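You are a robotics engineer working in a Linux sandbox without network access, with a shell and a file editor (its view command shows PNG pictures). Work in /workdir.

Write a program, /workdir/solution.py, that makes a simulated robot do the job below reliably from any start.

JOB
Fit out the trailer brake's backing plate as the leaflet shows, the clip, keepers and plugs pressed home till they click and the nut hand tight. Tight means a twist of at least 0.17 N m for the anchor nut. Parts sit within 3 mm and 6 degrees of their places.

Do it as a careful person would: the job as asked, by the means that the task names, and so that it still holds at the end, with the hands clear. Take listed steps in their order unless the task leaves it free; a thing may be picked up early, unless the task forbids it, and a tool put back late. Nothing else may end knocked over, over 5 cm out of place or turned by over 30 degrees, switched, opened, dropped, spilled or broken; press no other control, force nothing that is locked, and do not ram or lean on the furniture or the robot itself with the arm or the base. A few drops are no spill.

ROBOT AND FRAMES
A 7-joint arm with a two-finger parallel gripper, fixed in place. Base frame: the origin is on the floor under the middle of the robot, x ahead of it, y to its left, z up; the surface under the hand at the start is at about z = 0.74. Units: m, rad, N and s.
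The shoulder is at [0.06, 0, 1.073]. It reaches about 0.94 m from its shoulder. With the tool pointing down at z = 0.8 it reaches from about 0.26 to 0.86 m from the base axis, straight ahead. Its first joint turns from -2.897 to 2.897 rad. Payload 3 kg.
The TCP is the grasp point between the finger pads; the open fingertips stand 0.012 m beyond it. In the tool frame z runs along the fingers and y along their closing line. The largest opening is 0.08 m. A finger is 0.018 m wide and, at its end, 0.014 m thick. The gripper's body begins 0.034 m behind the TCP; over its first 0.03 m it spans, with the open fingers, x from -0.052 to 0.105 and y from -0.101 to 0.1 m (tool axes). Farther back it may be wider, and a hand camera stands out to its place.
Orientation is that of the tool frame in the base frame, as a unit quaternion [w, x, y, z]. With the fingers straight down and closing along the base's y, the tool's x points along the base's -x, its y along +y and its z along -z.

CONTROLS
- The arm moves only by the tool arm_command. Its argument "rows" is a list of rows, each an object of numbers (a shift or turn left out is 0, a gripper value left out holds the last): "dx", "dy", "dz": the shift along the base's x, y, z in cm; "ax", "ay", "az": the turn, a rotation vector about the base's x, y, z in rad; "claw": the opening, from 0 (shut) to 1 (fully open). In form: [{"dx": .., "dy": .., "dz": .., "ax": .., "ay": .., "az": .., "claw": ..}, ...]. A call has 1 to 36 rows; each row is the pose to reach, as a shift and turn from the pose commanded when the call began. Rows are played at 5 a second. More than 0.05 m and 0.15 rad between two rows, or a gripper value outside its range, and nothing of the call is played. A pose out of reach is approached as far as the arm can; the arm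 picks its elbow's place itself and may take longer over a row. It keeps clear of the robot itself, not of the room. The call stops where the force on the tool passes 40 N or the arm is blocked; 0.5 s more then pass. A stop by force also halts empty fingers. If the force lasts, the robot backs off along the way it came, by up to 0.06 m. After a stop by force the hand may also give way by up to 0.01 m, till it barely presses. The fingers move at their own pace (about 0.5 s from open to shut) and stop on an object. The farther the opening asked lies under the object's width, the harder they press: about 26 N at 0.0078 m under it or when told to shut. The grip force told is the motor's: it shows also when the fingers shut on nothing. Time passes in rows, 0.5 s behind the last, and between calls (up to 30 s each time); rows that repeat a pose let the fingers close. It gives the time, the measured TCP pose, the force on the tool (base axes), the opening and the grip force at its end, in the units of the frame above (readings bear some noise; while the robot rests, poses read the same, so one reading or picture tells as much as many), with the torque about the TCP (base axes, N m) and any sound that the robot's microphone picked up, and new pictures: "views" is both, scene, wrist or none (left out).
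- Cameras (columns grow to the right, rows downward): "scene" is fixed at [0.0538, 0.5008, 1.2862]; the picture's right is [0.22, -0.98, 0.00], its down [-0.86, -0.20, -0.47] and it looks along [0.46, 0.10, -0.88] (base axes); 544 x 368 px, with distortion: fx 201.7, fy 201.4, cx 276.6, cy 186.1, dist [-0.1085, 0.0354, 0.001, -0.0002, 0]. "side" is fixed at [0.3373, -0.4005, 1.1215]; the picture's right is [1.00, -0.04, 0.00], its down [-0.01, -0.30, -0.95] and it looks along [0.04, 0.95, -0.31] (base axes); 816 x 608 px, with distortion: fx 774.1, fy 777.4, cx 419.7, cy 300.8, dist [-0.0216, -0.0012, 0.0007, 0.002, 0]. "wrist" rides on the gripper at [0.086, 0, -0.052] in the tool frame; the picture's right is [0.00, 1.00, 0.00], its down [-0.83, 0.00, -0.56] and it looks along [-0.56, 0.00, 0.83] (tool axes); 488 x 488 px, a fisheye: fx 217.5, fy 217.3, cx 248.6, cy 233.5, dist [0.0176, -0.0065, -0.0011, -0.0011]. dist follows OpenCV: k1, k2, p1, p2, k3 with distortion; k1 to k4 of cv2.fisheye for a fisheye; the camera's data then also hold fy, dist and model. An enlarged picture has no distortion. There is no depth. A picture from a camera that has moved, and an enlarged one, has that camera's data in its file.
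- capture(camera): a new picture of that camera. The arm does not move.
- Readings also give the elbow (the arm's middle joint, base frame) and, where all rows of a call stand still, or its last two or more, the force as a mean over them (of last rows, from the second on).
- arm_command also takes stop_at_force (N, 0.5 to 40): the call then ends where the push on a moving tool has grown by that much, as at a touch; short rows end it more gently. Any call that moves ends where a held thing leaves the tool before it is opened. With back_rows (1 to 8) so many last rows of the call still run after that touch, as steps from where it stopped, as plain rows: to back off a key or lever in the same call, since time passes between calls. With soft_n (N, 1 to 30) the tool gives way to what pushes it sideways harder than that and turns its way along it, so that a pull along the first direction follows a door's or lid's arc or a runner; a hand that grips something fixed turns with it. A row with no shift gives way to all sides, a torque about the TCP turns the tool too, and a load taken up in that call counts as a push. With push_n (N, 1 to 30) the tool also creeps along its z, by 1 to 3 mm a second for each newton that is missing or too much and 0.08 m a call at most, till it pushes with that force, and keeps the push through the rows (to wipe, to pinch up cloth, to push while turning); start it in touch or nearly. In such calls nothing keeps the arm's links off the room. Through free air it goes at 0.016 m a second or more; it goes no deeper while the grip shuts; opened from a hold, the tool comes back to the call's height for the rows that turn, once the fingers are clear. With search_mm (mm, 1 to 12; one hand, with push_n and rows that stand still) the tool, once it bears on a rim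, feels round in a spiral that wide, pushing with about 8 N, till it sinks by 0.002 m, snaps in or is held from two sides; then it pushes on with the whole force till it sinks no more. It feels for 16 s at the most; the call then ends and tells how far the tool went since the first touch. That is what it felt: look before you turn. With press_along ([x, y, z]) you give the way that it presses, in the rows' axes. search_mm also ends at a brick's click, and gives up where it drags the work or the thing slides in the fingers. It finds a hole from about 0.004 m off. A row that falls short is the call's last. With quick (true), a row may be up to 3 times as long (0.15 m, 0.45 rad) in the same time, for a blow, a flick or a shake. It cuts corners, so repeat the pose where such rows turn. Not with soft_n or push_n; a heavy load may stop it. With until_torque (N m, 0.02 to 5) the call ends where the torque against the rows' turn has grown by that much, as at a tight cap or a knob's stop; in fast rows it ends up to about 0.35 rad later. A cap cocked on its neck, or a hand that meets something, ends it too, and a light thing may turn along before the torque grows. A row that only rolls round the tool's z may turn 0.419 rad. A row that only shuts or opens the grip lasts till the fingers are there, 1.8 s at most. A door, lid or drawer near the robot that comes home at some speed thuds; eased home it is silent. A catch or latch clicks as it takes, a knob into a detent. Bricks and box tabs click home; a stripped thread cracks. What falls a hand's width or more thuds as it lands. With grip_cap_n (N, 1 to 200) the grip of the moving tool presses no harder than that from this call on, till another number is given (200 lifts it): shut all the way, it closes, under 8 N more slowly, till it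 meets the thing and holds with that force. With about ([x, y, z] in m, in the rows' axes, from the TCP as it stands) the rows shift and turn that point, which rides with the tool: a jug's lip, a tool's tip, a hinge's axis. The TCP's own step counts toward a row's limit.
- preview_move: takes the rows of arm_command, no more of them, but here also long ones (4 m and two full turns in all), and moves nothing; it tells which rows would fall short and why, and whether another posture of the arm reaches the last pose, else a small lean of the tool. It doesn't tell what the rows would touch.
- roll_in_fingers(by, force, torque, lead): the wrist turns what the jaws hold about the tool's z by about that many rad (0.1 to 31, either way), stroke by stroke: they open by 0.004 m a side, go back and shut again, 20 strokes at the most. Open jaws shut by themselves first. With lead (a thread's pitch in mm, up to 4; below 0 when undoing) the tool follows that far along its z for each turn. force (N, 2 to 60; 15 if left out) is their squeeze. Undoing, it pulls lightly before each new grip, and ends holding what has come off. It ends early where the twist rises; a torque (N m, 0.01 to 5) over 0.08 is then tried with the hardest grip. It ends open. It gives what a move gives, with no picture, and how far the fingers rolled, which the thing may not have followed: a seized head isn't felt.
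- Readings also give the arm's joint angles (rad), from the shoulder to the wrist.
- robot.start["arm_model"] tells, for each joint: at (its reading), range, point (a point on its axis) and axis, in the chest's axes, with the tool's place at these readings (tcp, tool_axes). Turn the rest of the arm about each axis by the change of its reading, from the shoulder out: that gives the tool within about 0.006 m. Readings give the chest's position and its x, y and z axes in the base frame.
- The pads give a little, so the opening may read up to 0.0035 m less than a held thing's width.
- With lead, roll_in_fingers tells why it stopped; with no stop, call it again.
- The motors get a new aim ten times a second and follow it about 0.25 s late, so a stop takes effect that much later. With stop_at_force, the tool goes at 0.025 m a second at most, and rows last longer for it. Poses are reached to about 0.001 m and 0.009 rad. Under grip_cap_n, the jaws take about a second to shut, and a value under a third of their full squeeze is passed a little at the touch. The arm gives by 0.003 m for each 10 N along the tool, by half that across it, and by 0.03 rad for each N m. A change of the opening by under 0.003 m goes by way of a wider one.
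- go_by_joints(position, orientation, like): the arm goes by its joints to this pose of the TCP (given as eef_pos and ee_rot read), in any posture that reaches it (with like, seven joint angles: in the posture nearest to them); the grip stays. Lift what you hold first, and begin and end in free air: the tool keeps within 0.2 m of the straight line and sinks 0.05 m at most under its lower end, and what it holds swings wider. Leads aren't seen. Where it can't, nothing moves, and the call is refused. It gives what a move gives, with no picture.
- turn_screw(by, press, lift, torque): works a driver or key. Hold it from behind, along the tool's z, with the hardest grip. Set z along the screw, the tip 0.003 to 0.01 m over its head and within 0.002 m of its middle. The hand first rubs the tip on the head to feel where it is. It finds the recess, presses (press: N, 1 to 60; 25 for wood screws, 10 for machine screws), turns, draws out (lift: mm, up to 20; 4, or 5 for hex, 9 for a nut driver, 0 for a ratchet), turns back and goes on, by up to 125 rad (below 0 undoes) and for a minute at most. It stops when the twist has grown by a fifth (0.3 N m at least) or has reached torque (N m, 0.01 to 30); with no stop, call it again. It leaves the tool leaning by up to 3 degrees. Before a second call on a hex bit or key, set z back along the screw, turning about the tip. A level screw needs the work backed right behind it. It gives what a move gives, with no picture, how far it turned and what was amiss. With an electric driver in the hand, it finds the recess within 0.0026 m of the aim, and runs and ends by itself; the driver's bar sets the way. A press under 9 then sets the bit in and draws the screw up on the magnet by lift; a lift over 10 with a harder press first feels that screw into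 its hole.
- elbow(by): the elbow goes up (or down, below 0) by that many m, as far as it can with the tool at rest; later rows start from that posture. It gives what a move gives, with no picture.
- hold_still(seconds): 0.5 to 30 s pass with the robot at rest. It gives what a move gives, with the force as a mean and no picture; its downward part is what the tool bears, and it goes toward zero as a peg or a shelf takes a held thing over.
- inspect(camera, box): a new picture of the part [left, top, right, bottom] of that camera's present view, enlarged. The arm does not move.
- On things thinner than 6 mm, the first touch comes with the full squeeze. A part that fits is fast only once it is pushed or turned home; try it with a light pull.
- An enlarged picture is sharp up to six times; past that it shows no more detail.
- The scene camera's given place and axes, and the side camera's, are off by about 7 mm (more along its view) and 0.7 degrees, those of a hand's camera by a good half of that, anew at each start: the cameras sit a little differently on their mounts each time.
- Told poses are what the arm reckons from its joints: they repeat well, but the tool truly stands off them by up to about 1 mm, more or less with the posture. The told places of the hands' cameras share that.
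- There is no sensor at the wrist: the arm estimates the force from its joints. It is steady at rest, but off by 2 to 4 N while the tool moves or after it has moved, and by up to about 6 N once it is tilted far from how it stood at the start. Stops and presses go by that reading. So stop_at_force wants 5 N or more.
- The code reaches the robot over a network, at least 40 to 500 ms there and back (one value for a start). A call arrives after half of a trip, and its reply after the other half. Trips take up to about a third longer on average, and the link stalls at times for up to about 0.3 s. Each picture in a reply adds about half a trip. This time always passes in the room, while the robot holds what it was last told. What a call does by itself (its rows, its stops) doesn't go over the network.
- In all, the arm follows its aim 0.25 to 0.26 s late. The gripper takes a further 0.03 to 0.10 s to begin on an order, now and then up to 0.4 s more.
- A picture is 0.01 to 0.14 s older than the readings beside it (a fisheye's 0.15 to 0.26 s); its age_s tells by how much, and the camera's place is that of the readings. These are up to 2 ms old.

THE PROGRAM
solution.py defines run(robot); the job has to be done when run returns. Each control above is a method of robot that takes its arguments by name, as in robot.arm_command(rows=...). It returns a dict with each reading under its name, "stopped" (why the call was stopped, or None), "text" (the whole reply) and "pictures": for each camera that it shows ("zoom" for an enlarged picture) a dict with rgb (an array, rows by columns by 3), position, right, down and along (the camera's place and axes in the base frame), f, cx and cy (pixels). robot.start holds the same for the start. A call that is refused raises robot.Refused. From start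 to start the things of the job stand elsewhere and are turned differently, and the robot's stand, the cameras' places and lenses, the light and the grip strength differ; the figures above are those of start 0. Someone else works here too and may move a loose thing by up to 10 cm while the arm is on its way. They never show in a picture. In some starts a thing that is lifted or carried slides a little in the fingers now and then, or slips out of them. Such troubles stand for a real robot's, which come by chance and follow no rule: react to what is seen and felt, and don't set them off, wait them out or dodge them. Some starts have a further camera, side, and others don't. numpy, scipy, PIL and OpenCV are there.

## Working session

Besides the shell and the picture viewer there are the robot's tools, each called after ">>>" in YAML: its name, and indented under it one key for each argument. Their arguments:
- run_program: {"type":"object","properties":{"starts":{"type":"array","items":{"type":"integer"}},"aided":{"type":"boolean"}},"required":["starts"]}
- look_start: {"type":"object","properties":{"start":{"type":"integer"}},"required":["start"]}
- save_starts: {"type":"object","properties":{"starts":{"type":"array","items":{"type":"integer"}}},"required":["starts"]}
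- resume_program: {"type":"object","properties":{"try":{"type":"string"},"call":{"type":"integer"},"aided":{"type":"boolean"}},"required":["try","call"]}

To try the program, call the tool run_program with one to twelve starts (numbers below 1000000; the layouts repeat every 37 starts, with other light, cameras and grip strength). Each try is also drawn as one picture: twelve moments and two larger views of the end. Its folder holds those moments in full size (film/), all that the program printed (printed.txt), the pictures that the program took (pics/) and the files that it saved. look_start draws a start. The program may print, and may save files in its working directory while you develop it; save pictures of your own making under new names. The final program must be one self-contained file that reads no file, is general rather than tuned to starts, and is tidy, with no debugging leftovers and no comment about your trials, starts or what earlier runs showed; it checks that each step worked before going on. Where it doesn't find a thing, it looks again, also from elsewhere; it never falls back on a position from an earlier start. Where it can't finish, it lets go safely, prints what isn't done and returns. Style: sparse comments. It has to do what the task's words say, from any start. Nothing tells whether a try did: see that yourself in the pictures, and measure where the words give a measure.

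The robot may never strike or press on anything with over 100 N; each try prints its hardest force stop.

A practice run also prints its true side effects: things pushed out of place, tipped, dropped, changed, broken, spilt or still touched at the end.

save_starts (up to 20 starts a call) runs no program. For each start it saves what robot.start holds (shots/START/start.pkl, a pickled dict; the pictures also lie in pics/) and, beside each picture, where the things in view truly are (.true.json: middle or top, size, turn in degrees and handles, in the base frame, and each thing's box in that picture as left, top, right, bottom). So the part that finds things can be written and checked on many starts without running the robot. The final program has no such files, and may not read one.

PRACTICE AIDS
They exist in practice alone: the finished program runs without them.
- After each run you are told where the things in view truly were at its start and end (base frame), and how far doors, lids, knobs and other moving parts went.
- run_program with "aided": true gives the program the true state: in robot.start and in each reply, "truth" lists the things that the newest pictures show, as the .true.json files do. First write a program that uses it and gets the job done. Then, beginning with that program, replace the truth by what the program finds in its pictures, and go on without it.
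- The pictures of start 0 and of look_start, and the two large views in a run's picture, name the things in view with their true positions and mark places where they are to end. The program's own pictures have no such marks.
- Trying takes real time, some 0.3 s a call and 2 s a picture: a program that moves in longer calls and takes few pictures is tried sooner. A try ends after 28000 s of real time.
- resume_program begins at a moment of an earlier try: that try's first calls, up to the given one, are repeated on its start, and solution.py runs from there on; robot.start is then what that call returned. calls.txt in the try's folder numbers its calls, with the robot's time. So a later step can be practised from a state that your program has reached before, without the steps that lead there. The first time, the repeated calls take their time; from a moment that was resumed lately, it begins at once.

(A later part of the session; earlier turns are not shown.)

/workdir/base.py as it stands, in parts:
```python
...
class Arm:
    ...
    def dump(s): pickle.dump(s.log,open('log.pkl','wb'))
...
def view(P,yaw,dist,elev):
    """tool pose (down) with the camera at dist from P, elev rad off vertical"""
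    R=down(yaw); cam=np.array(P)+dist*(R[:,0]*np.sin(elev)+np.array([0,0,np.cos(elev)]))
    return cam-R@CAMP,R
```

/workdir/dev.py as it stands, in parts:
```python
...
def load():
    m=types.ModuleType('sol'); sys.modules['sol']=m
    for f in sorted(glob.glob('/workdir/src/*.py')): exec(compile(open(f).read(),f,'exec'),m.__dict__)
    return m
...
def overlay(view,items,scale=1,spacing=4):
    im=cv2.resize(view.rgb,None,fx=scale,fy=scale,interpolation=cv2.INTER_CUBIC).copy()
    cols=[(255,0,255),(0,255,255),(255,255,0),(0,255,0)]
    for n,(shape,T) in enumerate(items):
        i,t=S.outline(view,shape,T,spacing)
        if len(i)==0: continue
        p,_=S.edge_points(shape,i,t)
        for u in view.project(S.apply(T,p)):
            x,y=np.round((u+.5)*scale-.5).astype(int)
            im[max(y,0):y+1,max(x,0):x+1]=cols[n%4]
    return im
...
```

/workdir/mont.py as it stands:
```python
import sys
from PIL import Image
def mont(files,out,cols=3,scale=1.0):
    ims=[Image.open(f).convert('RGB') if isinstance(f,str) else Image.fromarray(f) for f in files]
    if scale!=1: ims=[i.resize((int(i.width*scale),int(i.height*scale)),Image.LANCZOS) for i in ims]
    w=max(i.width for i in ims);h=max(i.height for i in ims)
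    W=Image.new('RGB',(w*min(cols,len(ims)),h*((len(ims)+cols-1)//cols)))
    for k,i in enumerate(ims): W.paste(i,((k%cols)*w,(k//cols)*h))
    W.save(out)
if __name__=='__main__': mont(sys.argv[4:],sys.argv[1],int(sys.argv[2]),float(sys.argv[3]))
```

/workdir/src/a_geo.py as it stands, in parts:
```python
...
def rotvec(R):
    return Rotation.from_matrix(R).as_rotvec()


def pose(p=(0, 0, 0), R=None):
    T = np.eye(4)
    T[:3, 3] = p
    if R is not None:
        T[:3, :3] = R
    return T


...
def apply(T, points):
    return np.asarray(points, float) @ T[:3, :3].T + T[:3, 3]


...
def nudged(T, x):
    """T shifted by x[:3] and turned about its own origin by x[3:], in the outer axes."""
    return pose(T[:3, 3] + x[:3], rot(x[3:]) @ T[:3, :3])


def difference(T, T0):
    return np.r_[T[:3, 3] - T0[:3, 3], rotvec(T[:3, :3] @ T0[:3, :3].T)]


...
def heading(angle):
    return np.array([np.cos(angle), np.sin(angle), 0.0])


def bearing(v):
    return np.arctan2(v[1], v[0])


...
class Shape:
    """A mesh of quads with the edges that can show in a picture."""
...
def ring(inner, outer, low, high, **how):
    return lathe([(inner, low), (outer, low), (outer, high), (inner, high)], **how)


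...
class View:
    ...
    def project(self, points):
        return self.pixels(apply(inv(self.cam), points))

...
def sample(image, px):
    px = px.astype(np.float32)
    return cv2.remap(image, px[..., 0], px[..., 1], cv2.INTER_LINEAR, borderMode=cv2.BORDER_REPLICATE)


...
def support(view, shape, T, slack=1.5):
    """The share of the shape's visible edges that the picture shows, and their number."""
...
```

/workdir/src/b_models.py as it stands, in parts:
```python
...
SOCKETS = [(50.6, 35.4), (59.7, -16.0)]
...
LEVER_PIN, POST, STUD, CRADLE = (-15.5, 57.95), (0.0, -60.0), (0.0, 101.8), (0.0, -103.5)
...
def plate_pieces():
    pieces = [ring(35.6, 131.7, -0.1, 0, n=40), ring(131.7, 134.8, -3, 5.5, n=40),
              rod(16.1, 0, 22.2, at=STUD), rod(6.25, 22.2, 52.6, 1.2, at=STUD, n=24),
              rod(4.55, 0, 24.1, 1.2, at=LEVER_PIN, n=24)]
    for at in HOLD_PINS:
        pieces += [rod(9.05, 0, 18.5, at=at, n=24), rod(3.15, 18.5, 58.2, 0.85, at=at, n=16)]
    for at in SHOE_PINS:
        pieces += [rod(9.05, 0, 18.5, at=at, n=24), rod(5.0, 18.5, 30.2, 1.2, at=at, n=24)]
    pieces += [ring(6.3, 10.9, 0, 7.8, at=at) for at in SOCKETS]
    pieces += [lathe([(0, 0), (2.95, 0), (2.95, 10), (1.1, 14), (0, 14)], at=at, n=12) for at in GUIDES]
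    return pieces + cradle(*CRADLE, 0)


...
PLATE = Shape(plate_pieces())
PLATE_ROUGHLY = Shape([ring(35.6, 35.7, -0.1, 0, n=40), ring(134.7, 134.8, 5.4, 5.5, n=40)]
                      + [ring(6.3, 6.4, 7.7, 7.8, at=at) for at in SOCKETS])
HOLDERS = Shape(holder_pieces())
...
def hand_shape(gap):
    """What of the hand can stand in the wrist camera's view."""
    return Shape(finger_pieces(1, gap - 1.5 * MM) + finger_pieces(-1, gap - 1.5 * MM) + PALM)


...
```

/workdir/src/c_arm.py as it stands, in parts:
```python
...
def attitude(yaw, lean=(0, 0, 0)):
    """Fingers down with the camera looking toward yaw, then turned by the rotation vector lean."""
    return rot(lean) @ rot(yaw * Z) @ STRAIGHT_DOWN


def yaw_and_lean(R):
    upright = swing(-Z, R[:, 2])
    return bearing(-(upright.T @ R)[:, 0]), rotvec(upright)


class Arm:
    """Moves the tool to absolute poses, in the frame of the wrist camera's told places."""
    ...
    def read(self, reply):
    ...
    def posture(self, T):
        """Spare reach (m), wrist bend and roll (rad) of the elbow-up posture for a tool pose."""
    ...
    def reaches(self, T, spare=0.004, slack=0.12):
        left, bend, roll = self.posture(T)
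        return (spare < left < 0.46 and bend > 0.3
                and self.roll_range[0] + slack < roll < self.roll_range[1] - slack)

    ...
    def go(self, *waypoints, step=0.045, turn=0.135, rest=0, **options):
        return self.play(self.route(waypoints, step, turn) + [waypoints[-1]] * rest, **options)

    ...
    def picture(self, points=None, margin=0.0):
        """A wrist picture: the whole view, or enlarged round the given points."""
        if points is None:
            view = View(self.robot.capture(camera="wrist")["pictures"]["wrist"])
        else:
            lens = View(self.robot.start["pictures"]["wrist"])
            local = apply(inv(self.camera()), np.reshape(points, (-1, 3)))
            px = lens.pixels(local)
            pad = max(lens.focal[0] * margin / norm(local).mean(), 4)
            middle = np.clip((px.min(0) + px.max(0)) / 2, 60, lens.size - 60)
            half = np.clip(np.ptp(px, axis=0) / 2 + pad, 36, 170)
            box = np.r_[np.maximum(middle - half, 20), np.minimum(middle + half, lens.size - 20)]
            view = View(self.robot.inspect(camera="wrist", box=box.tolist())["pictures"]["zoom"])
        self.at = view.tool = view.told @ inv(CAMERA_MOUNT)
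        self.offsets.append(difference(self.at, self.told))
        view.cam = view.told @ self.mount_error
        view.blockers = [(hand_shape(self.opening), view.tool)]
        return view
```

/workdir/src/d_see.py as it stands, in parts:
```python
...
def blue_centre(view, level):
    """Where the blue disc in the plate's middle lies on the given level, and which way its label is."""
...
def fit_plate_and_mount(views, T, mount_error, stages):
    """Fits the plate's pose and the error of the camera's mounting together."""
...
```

```bash
cd /workdir && rm -f tmp/*.png && cat > tcal.py <<'E'
import sys,time
from dev import *
from sol import *
for r in sys.argv[1:]:
    d=pickle.load(open(f'runs/{r}/log.pkl','rb'))
    views=d['calib']
    for v in views: v.blockers=[(hand_shape(0.08),v.tool)]
    t=time.time()
    T,M=d['P0'],np.eye(4)
    print(r,np.round(T[:3,3]*1e3,1))
    for st in ([(PLATE_ROUGHLY,30),(PLATE_ROUGHLY,20),(PLATE_ROUGHLY,12),(PLATE_ROUGHLY,8)],[(PLATE,6),(PLATE,4)],[(PLATE,3),(PLATE,2),(PLATE,2)]):
        T,M=fit_plate_and_mount(views,T,M,st)
        print('  ',np.round(T[:3,3]*1e3,2),np.round(np.degrees(rotvec(T[:3,:3])),2),np.round(difference(M,np.eye(4))*1e3,2),[round(support(v,PLATE,T)[0],2) for v in views],round(time.time()-t,1))
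    mont([overlay(v,[(PLATE,T)]) for v in views],f'tmp/cal_{r}.png',3,1)
E
python3 tcal.py 008_start0 008_start1 008_start7
```

```text
008_start0 [314.7 486.3 760.7]
   [320.   484.89 761.14] [ -0.     0.   -44.75] [-2.05  3.55  4.27 -0.83  5.49 -4.27] [0.62, 0.59, 0.62, 0.55, 0.57, 0.6] 0.6
   [320.62 484.86 761.03] [-2.000e-02  1.000e-02 -4.538e+01] [ 0.79  4.41  5.33  4.74 -6.98  0.33] [0.65, 0.62, 0.61, 0.54, 0.67, 0.61] 1.0
   [320.68 484.84 761.08] [-2.000e-02  1.000e-02 -4.546e+01] [ 1.38  4.1   5.5   4.18 -9.67 -0.03] [0.65, 0.61, 0.61, 0.53, 0.67, 0.64] 1.5
008_start1 [607.3 339.5 760.7]
   [605.24 342.54 760.79] [ 2.000e-02 -1.000e-02 -4.511e+01] [  1.77  -3.65 -11.77  -9.08   2.32  -0.8 ] [0.74, 0.73, 0.66, 0.72, 0.68, 0.69] 0.5
   [605.53 342.1  760.56] [ 2.000e-02 -1.000e-02 -4.488e+01] [  2.22  -2.01 -10.58   0.44   0.6   -1.36] [0.71, 0.73, 0.66, 0.7, 0.64, 0.67] 0.9
   [605.53 342.08 760.63] [ 2.000e-02 -2.000e-02 -4.488e+01] [  2.1   -1.89 -10.59   0.81   0.96  -1.11] [0.7, 0.72, 0.66, 0.7, 0.64, 0.67] 1.3
008_start7 [468.8 485.9 760.7]
   [464.03 483.46 760.65] [-0.000e+00 -1.000e-02 -4.553e+01] [-0.15 -4.61 -0.73 -3.71  5.38 -1.2 ] [0.63, 0.61, 0.64, 0.74, 0.64, 0.64] 0.5
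   [463.9  483.21 761.51] [ 1.000e-02 -4.000e-02 -4.476e+01] [-1.44 -4.31 -0.69 -2.07 11.56 -8.4 ] [0.61, 0.61, 0.66, 0.76, 0.67, 0.64] 0.9
   [463.49 482.97 762.33] [ 0.000e+00 -4.000e-02 -4.496e+01] [-1.08 -5.24 -1.5  -6.72 10.29 -4.33] [0.58, 0.59, 0.68, 0.77, 0.69, 0.64] 1.4
```

View /workdir/tmp/cal_008_start0.png

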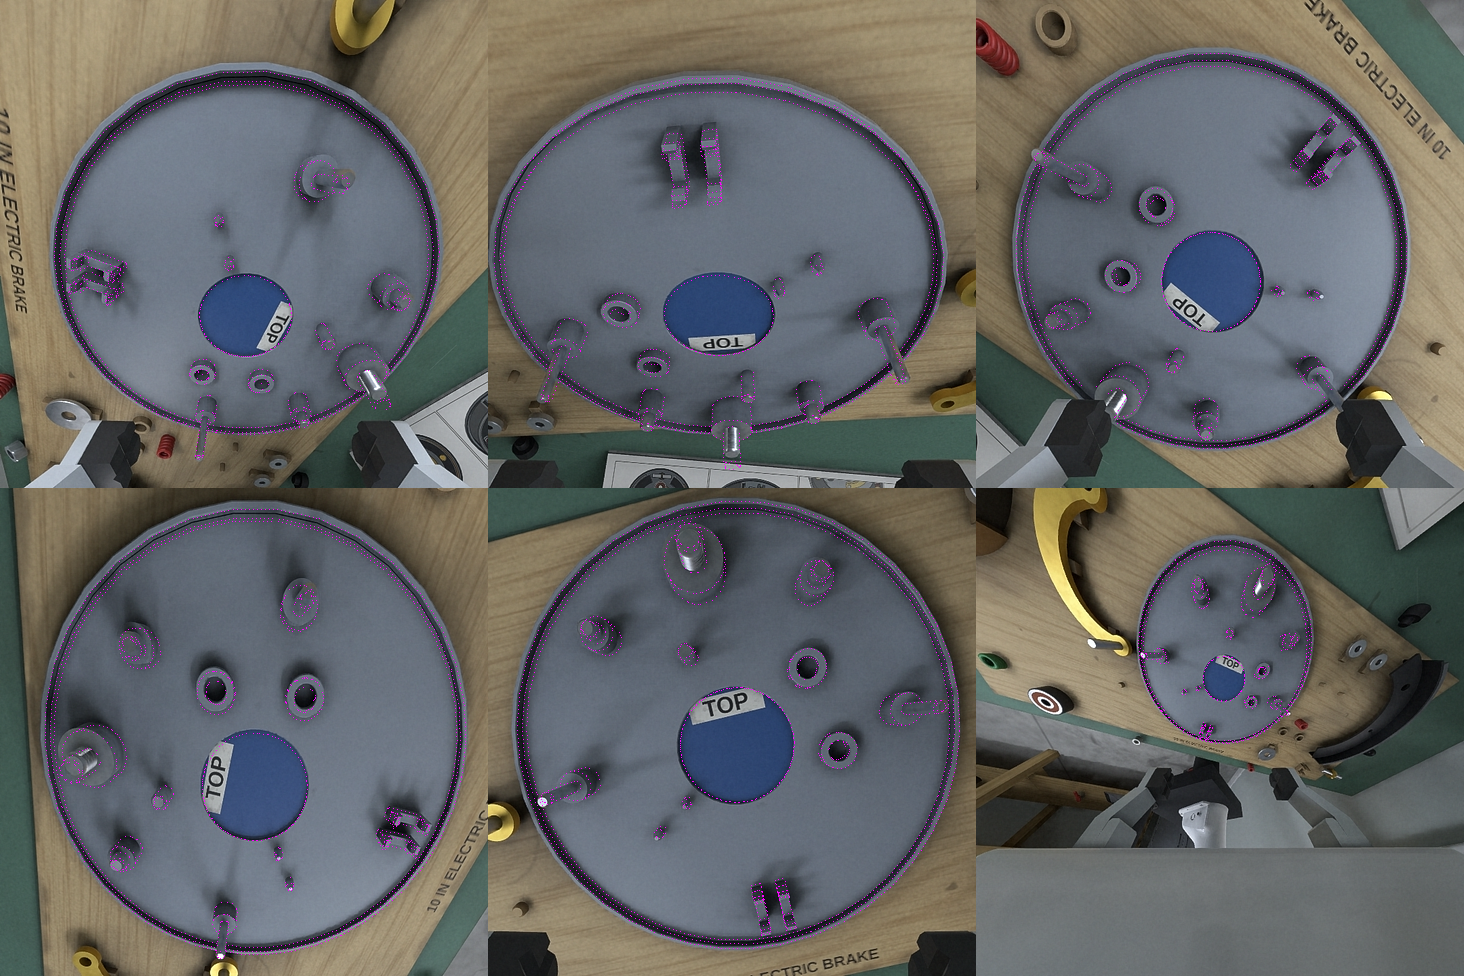

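```bash
cd /workdir && rm -f tmp/*.png && cat > t1.py <<'E'
from dev import *
from sol import *
np.set_printoptions(suppress=True,linewidth=150)
d=pickle.load(open('runs/008_start0/log.pkl','rb')); views=d['calib']
for v in views: v.blockers=[(hand_shape(0.08),v.tool)]
par,T,x=pickle.load(open('tmp/plate3.pkl','rb'))
print(T,x,par)
M=nudged(np.eye(4),x)
T,M=fit_plate_and_mount(views,T,M,[(PLATE,4),(PLATE,3),(PLATE,2),(PLATE,2)])
print('  ',np.round(T[:3,3]*1e3,2),np.round(np.degrees(rotvec(T[:3,:3])),2),np.round(difference(M,np.eye(4))*1e3,2),[round(support(v,PLATE,T)[0],2) for v in views])
mont([overlay(v,[(PLATE,T)],2,8) for v in (views[0],views[3])],'tmp/a.png',2,1)
E
python3 t1.py
```

```text
[[ 0.70833178  0.70587959  0.00028879  0.3202343 ]
 [-0.70587784  0.70833083 -0.00197479  0.48471554]
 [-0.00159853  0.00119496  0.99999801  0.76240954]
 [ 0.          0.          0.          1.        ]] [-0.00215327  0.00271086  0.00973011  0.00006104  0.00557615 -0.00195386] {'hole': np.float64(35.56623618541343), 'th': np.float64(1.7391057762979603), 'ri': np.float64(131.69829020490602), 'ro': np.float64(134.82644792215697), 'rh': np.float64(3.716970997474783), 'hx': np.float64(98.64101210398614), 'hy': np.float64(-0.000552001075309198), 'br': np.float64(9.086251206215922), 'bh': np.float64(16.83775535758506), 'hr': np.float64(3.147952551702921), 'hh': np.float64(56.458754916573845), 'hc': 0.8, 'px': np.float64(61.96635087555914), 'py': np.float64(79.28769705761424), 'pr': np.float64(4.96087610394545), 'ph': np.float64(28.523022653203387), 'pc': 1.2, 'ay': np.float64(101.8071868835661), 'ar': np.float64(16.095611707346134), 'ah': np.float64(20.433702152825113), 'sr': np.float64(6.253195845780841), 'sh': np.float64(50.87584750253444), 'sc': 1, 'lx': np.float64(-15.477660198181582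), 'ly': np.float64(57.924163952348316), 'lr': np.float64(4.55953240078136), 'lh': np.float64(22.377144811879848), 'lc': 1.2, 'g1x': np.float64(-38.34618384326418), 'g1y': np.float64(-26.840878124036315), 'g2x': np.float64(-59.60187225198994), 'g2y': np.float64(-41.70722807886408), 'gr': np.float64(2.9420522027277083), 'gh': np.float64(12.245270338143436), 's1x': np.float64(50.63843430903389), 's1y': np.float64(35.40841378044978), 's2x': np.float64(59.6824772015802), 's2y': np.float64(-16.029022127101324), 'so': np.float64(10.89466964635138), 'si': np.float64(6.289567607232336), 'soh': np.float64(6.023767491253872), 'c0': np.float64(4.907166913516612), 'c1': np.float64(10.95976823906065), 'cy0': np.float64(-115.1935107081307), 'cy1': np.float64(-91.91034919553903), 'cf': np.float64(3.631069377193341), 'cg': np.float64(1.268042887240096), 'chh': np.float64(22.72458372138424), 'ch': np.float64(9.254071404107428)}
   [320.11 484.71 760.39] [  0.12   0.06 -44.84] [-2.35  2.36  9.73 -1.54  6.71 -2.93] [0.71, 0.78, 0.74, 0.72, 0.68, 0.68]
```

View /workdir/tmp/a.png

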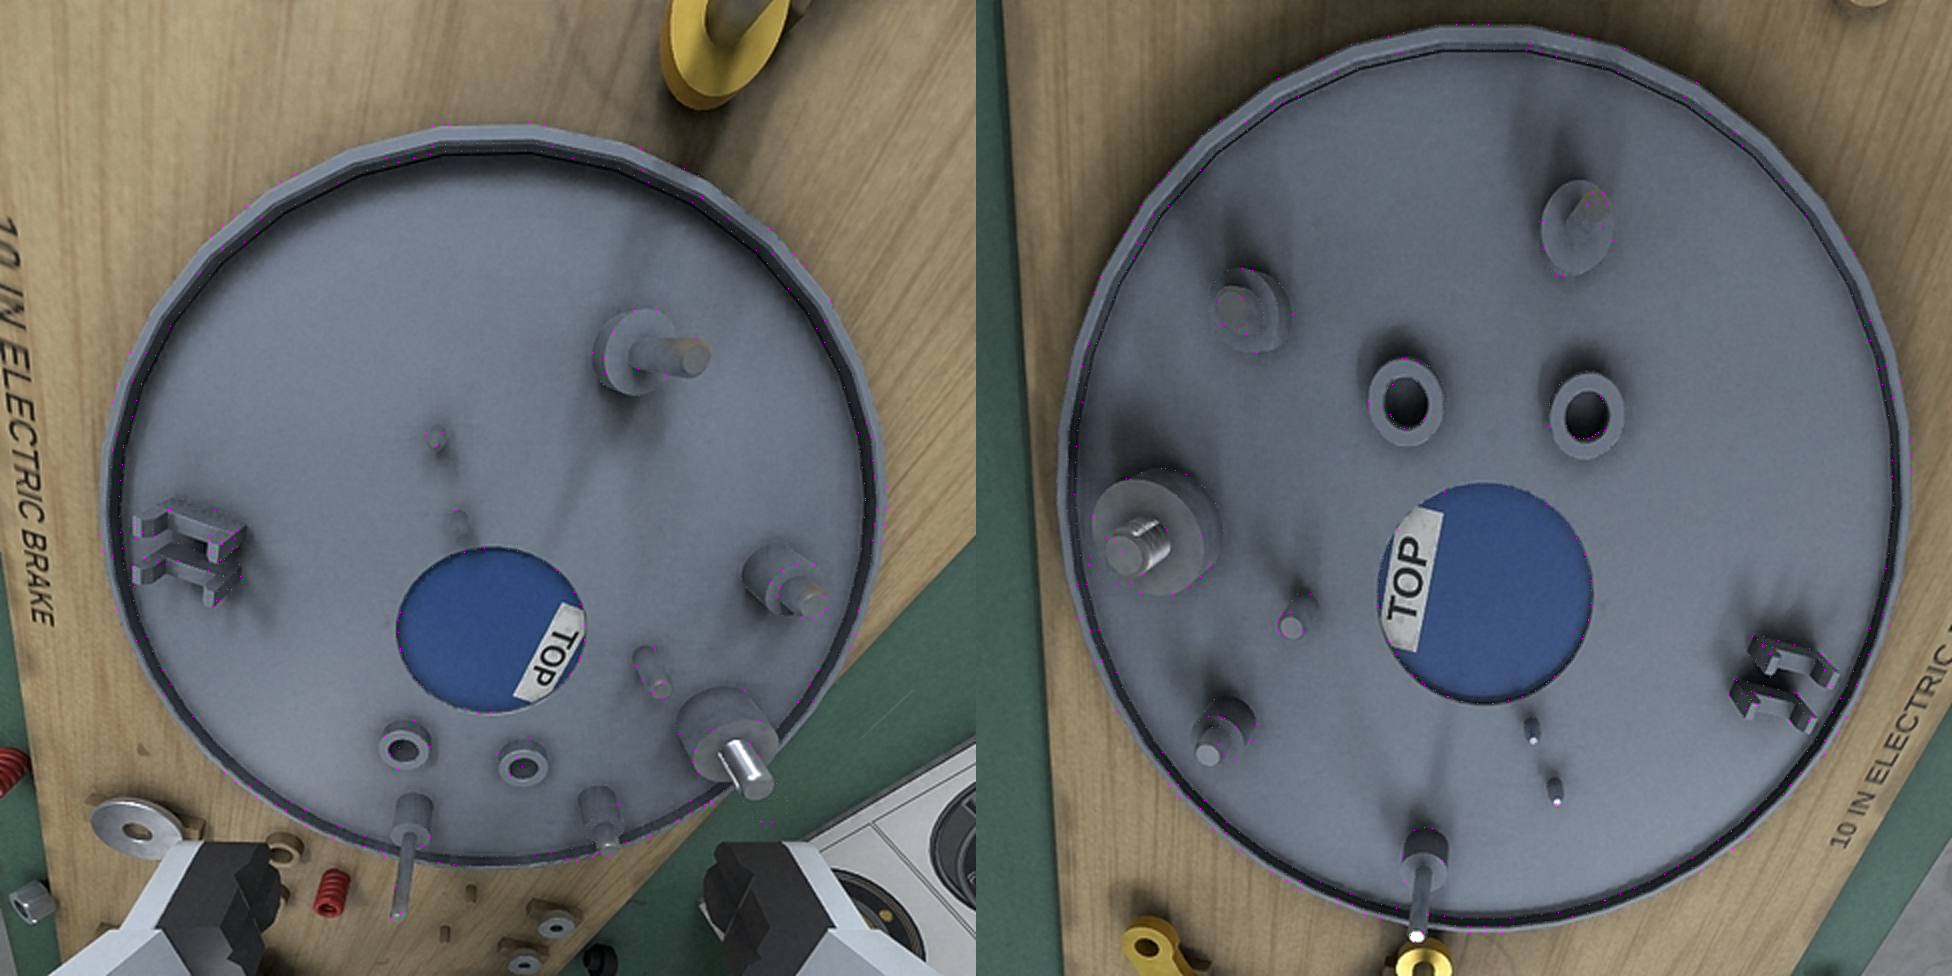

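```bash
cd /workdir && rm -f tmp/*.png && sed -i 's/im\[max(y,0):y+1,max(x,0):x+1\]=cols\[n%4\]/k=1+(scale>1); im[max(y,0):y+k,max(x,0):x+k]=cols[n%4]/' dev.py && cat >> t1.py <<'E'
pickle.dump((T,M),open('tmp/cal0.pkl','wb'))
# rim radius as a function of angle
ims=[]
for v in (views[3],views[4],views[2]):
    a=np.radians(np.arange(0,360,0.25)); r=np.arange(0.126,0.139,0.0001)
    P=np.stack([r[:,None]*np.cos(a),r[:,None]*np.sin(a),np.full((len(r),len(a)),0.0055)],-1)
    im=sample(v.rgb,v.project(apply(T,P))).copy()
    for q in (0.130,0.135): im[int(round((q-0.126)/0.0001)),::6]=(255,255,0)
    for k in range(32): im[:12,k*45]=(255,0,0)
    ims.append(im)
Image.fromarray(np.vstack(ims)).save('tmp/b.png')
best=[]
for h in np.arange(38,54,1.0):
    sh=Shape([rod(6.25,h-3,h,1.2,at=STUD,n=24)])
    print(h,[round(support(v,sh,T)[0],2) for v in views])
E
python3 t1.py | tail -16
```

```text
38.0 [0.35, 0.38, 0.36, 0.42, 0.48, 0.71]
39.0 [0.38, 0.44, 0.48, 0.48, 0.5, 0.82]
40.0 [0.54, 0.5, 0.47, 0.54, 0.57, 0.82]
41.0 [0.65, 0.61, 0.46, 0.62, 0.58, 0.84]
42.0 [0.67, 0.57, 0.43, 0.63, 0.58, 0.83]
43.0 [0.69, 0.53, 0.41, 0.56, 0.58, 0.78]
44.0 [0.63, 0.48, 0.55, 0.53, 0.54, 0.76]
45.0 [0.42, 0.31, 0.34, 0.53, 0.52, 0.73]
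46.0 [0.32, 0.31, 0.2, 0.48, 0.51, 0.68]
47.0 [0.23, 0.32, 0.22, 0.42, 0.52, 0.61]
48.0 [0.16, 0.44, 0.0, 0.36, 0.47, 0.49]
49.0 [0.15, 0.52, 0.0, 0.33, 0.43, 0.4]
50.0 [0.21, 0.43, 0.0, 0.25, 0.36, 0.34]
51.0 [0.25, 0.42, 0.0, 0.17, 0.33, 0.3]
52.0 [0.25, 0.39, 0.0, 0.14, 0.26, 0.34]
53.0 [0.21, 0.46, 0.0, 0.12, 0.25, 0.35]
```

View /workdir/tmp/b.png

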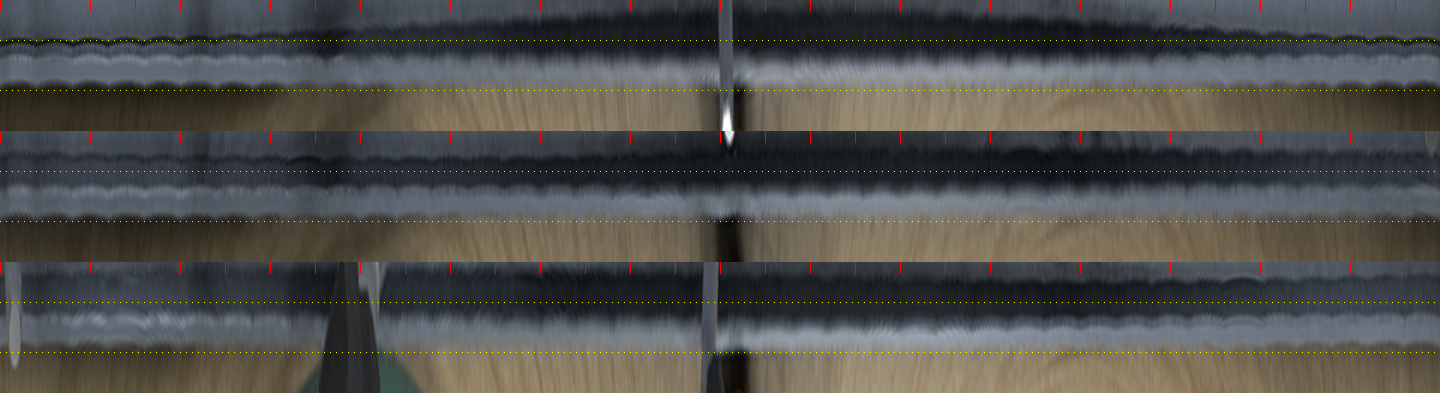

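```bash
cd /workdir && rm -f tmp/*.png && python3 - <<'E'
import re
s=open('src/b_models.py').read()
s=s.replace("rod(6.25, 22.2, 52.6, 1.2, at=STUD, n=24)","rod(6.25, 22.2, 41.8, 1.2, at=STUD, n=24)")
s=s.replace("ring(131.7, 134.8, -3, 5.5, n=40)","ring(131.9, 134.9, -3, 5.5, n=32)")
s=s.replace("""PLATE_ROUGHLY = Shape([ring(35.6, 35.7, -0.1, 0, n=40), ring(134.7, 134.8, 5.4, 5.5, n=40)]
                      + [ring(6.3, 6.4, 7.7, 7.8, at=at) for at in SOCKETS])""","""PLATE_CENTRE = Shape([ring(35.6, 35.7, -0.1, 0, n=40)])
PLATE_ROUGHLY = Shape([ring(35.6, 35.7, -0.1, 0, n=40)] + [ring(6.3, 10.9, 7.7, 7.8, at=at) for at in SOCKETS])""")
open('src/b_models.py','w').write(s)
E
cat > tcal.py <<'E'
import sys,time
from dev import *
from sol import *
np.set_printoptions(suppress=True,linewidth=170)
for r in sys.argv[1:]:
    d=pickle.load(open(f'runs/{r}/log.pkl','rb'))
    views=d['calib']
    for v in views: v.blockers=[(hand_shape(0.08),v.tool)]
    t=time.time()
    T,M=d['P0'],np.eye(4)
    print(r,np.round(T[:3,3]*1e3,1))
    for st in ([(PLATE_CENTRE,30),(PLATE_CENTRE,16),(PLATE_CENTRE,8),(PLATE_CENTRE,4)],[(PLATE_ROUGHLY,8),(PLATE_ROUGHLY,5),(PLATE_ROUGHLY,3)],[(PLATE,5),(PLATE,4),(PLATE,3)],[(PLATE,3),(PLATE,2),(PLATE,2)]):
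        T,M=fit_plate_and_mount(views,T,M,st)
        print('  ',np.round(T[:3,3]*1e3,2),np.round(np.degrees(rotvec(T[:3,:3])),2),np.round(difference(M,np.eye(4))*1e3,2),[round(support(v,PLATE,T)[0],2) for v in views],round(time.time()-t,1))
E
python3 tcal.py 008_start0 008_start1 008_start7
```

```text
008_start0 [314.7 486.3 760.7]
   [319.63 484.71 760.81] [  0.     0.   -45.49] [-2.2   1.73 10.06 -5.03  6.4  -2.63] [0.65, 0.74, 0.62, 0.7, 0.67, 0.7] 0.3
   [319.68 484.73 760.77] [  0.     0.01 -44.79] [-2.38  1.86 10.13 -4.38  7.13 -2.49] [0.68, 0.78, 0.66, 0.72, 0.69, 0.71] 0.5
   [320.1  484.78 760.17] [  0.03   0.02 -44.82] [-2.36  2.51 10.   -0.67  6.84 -3.37] [0.73, 0.78, 0.74, 0.74, 0.7, 0.7] 1.0
   [320.09 484.77 760.23] [  0.05   0.02 -44.82] [-2.31  2.44  9.97 -0.96  6.66 -3.32] [0.72, 0.78, 0.74, 0.74, 0.7, 0.7] 1.4
008_start1 [607.3 339.5 760.7]
   [605.4  341.9  760.63] [ -0.   -0.  -45.2] [  2.56  -2.32 -11.4   -1.5   -0.86   0.3 ] [0.7, 0.75, 0.69, 0.72, 0.67, 0.67] 0.2
   [605.45 341.9  760.57] [ -0.01  -0.   -45.04] [  2.33  -2.18 -11.12  -0.7    0.11  -0.11] [0.71, 0.74, 0.69, 0.72, 0.67, 0.67] 0.4
   [605.54 342.07 760.57] [  0.    -0.01 -44.85] [  2.03  -1.96 -10.53   0.64   1.31  -1.66] [0.72, 0.73, 0.69, 0.71, 0.67, 0.67] 0.9
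   [605.53 342.07 760.6 ] [  0.    -0.01 -44.86] [  2.01  -1.98 -10.54   0.53   1.38  -1.47] [0.72, 0.74, 0.69, 0.71, 0.66, 0.67] 1.3
008_start7 [468.8 485.9 760.7]
   [462.65 483.62 760.72] [ -0.     0.   -44.38] [-0.15 -2.8   2.78  4.51  5.45 -0.84] [0.7, 0.76, 0.68, 0.72, 0.66, 0.68] 0.3
   [462.7  483.64 760.66] [ -0.     0.01 -45.06] [-0.32 -2.71  2.92  5.09  6.15 -0.12] [0.72, 0.78, 0.73, 0.74, 0.7, 0.68] 0.5
   [462.93 483.75 760.38] [  0.01   0.01 -44.97] [-0.3  -2.49  2.88  6.63  6.06 -2.92] [0.73, 0.77, 0.76, 0.73, 0.71, 0.69] 0.9
   [462.92 483.74 760.43] [  0.02   0.02 -44.98] [-0.33 -2.52  2.85  6.41  6.2  -2.89] [0.73, 0.77, 0.75, 0.73, 0.71, 0.67] 1.4
```

```bash
cd /workdir && python3 - <<'E'
s=open('src/c_arm.py').read()
s=s.replace("""        self.at = view.tool = view.told @ inv(CAMERA_MOUNT)
""","""        self.aim = self.at = view.tool = view.told @ inv(CAMERA_MOUNT)
""")
s=s.replace("""def yaw_and_lean(R):""","""def viewpoint(at, distance, slant, yaw, tilt):
    \"\"\"The tool pose whose camera sees a point from that far and that slant, looking toward yaw.\"\"\"
    R = attitude(yaw) @ rot(tilt * Y)
    return pose(at + distance * (np.cos(slant) * Z - np.sin(slant) * heading(yaw)) - R @ CAMERA_MOUNT[:3, 3], R)


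def yaw_and_lean(R):""")
open('src/c_arm.py','w').write(s)
E
cat > solution.py <<'E'
import sys; sys.path.insert(0,'/workdir')
from dev import *
from sol import *
def run(robot):
    np.set_printoptions(suppress=True,linewidth=170)
    L=open('log.txt','w'); out={}
    arm=Arm(robot)
    over=pose(arm.shoulder*[1,1,0]+0.5*heading(0.65)+1.08*Z,attitude(0.65,0.3*heading(0.65+np.pi/2)))
    arm.go(over); v=arm.picture(); out['over']=v
    c,up=blue_centre(v,0.758); P=pose([c[0],c[1],0.7607],rot((up-np.pi/2)*Z)); print(c,np.degrees(up),file=L)
    b=bearing(c-arm.shoulder); views=[]
    for dy,tilt,dist,slant in ((-1.5,0,0.27,0.35),(-0.6,0.3,0.25,0.1),(0.4,0,0.26,0.45),(1.4,-0.25,0.3,0.55),(2.2,0.2,0.26,0.15),(3.1,0,0.27,0.35)):
        T=viewpoint(P[:3,3],dist,slant,b+dy,tilt); ok=arm.go(T,rest=1)
        views.append(arm.picture(apply(P,[0.135*heading(a) for a in np.arange(8)*np.pi/4])))
        print(ok,arm.stopped,np.round(arm.posture(T),3),arm.roll,np.round(difference(arm.at,T)*1e3,1),file=L)
    P,M=fit_plate_and_mount(views,P,np.eye(4),[(PLATE_CENTRE,r) for r in (30,16,8,4)]+[(PLATE_ROUGHLY,r) for r in (8,5,3)]+[(PLATE,r) for r in (5,4,3,2,2)])
    arm.mount_error=M
    print('  ',np.round(P[:3,3]*1e3,2),np.round(np.degrees(rotvec(P[:3,:3])),2),np.round(difference(M,np.eye(4))*1e3,2),[round(support(v,PLATE,P)[0],2) for v in views],file=L)
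    out['calib']=views; out['P']=P; out['M']=M; sv=[]; fish=[]
    yaw=bearing(-P[:3,0])
    for u in (-0.37,-0.17,0.03,0.23,0.43):
        at=apply(P,[u,0.0,TABLE])
        for slant,tilt in ((0.1,0.25),(0.2,0.1),(0.3,0),(0.45,-0.15),(0,0.4),(-0.2,0.5)):
            T=viewpoint(at,0.35,slant,yaw,tilt)
            if arm.reaches(T,0.01): break
        ok=arm.go(T,rest=1); fish.append(arm.picture())
        for vs in ((-0.25,0.04),(0.0,0.29)):
            sv.append(arm.picture(apply(P,[(u+du,v,TABLE) for du in (-0.12,0.12) for v in vs])))
        print(ok,arm.stopped,slant,np.round(arm.posture(T),3),arm.roll,np.round(difference(arm.at,T)*1e3,1),file=L)
    out['survey']=sv; out['fish']=fish
    for v in [out['over']]+views+sv+fish: v.blockers=[]; v.blurred={}
    pickle.dump(out,open('log.pkl','wb')); L.close()
E
```

```text
(no output)
```

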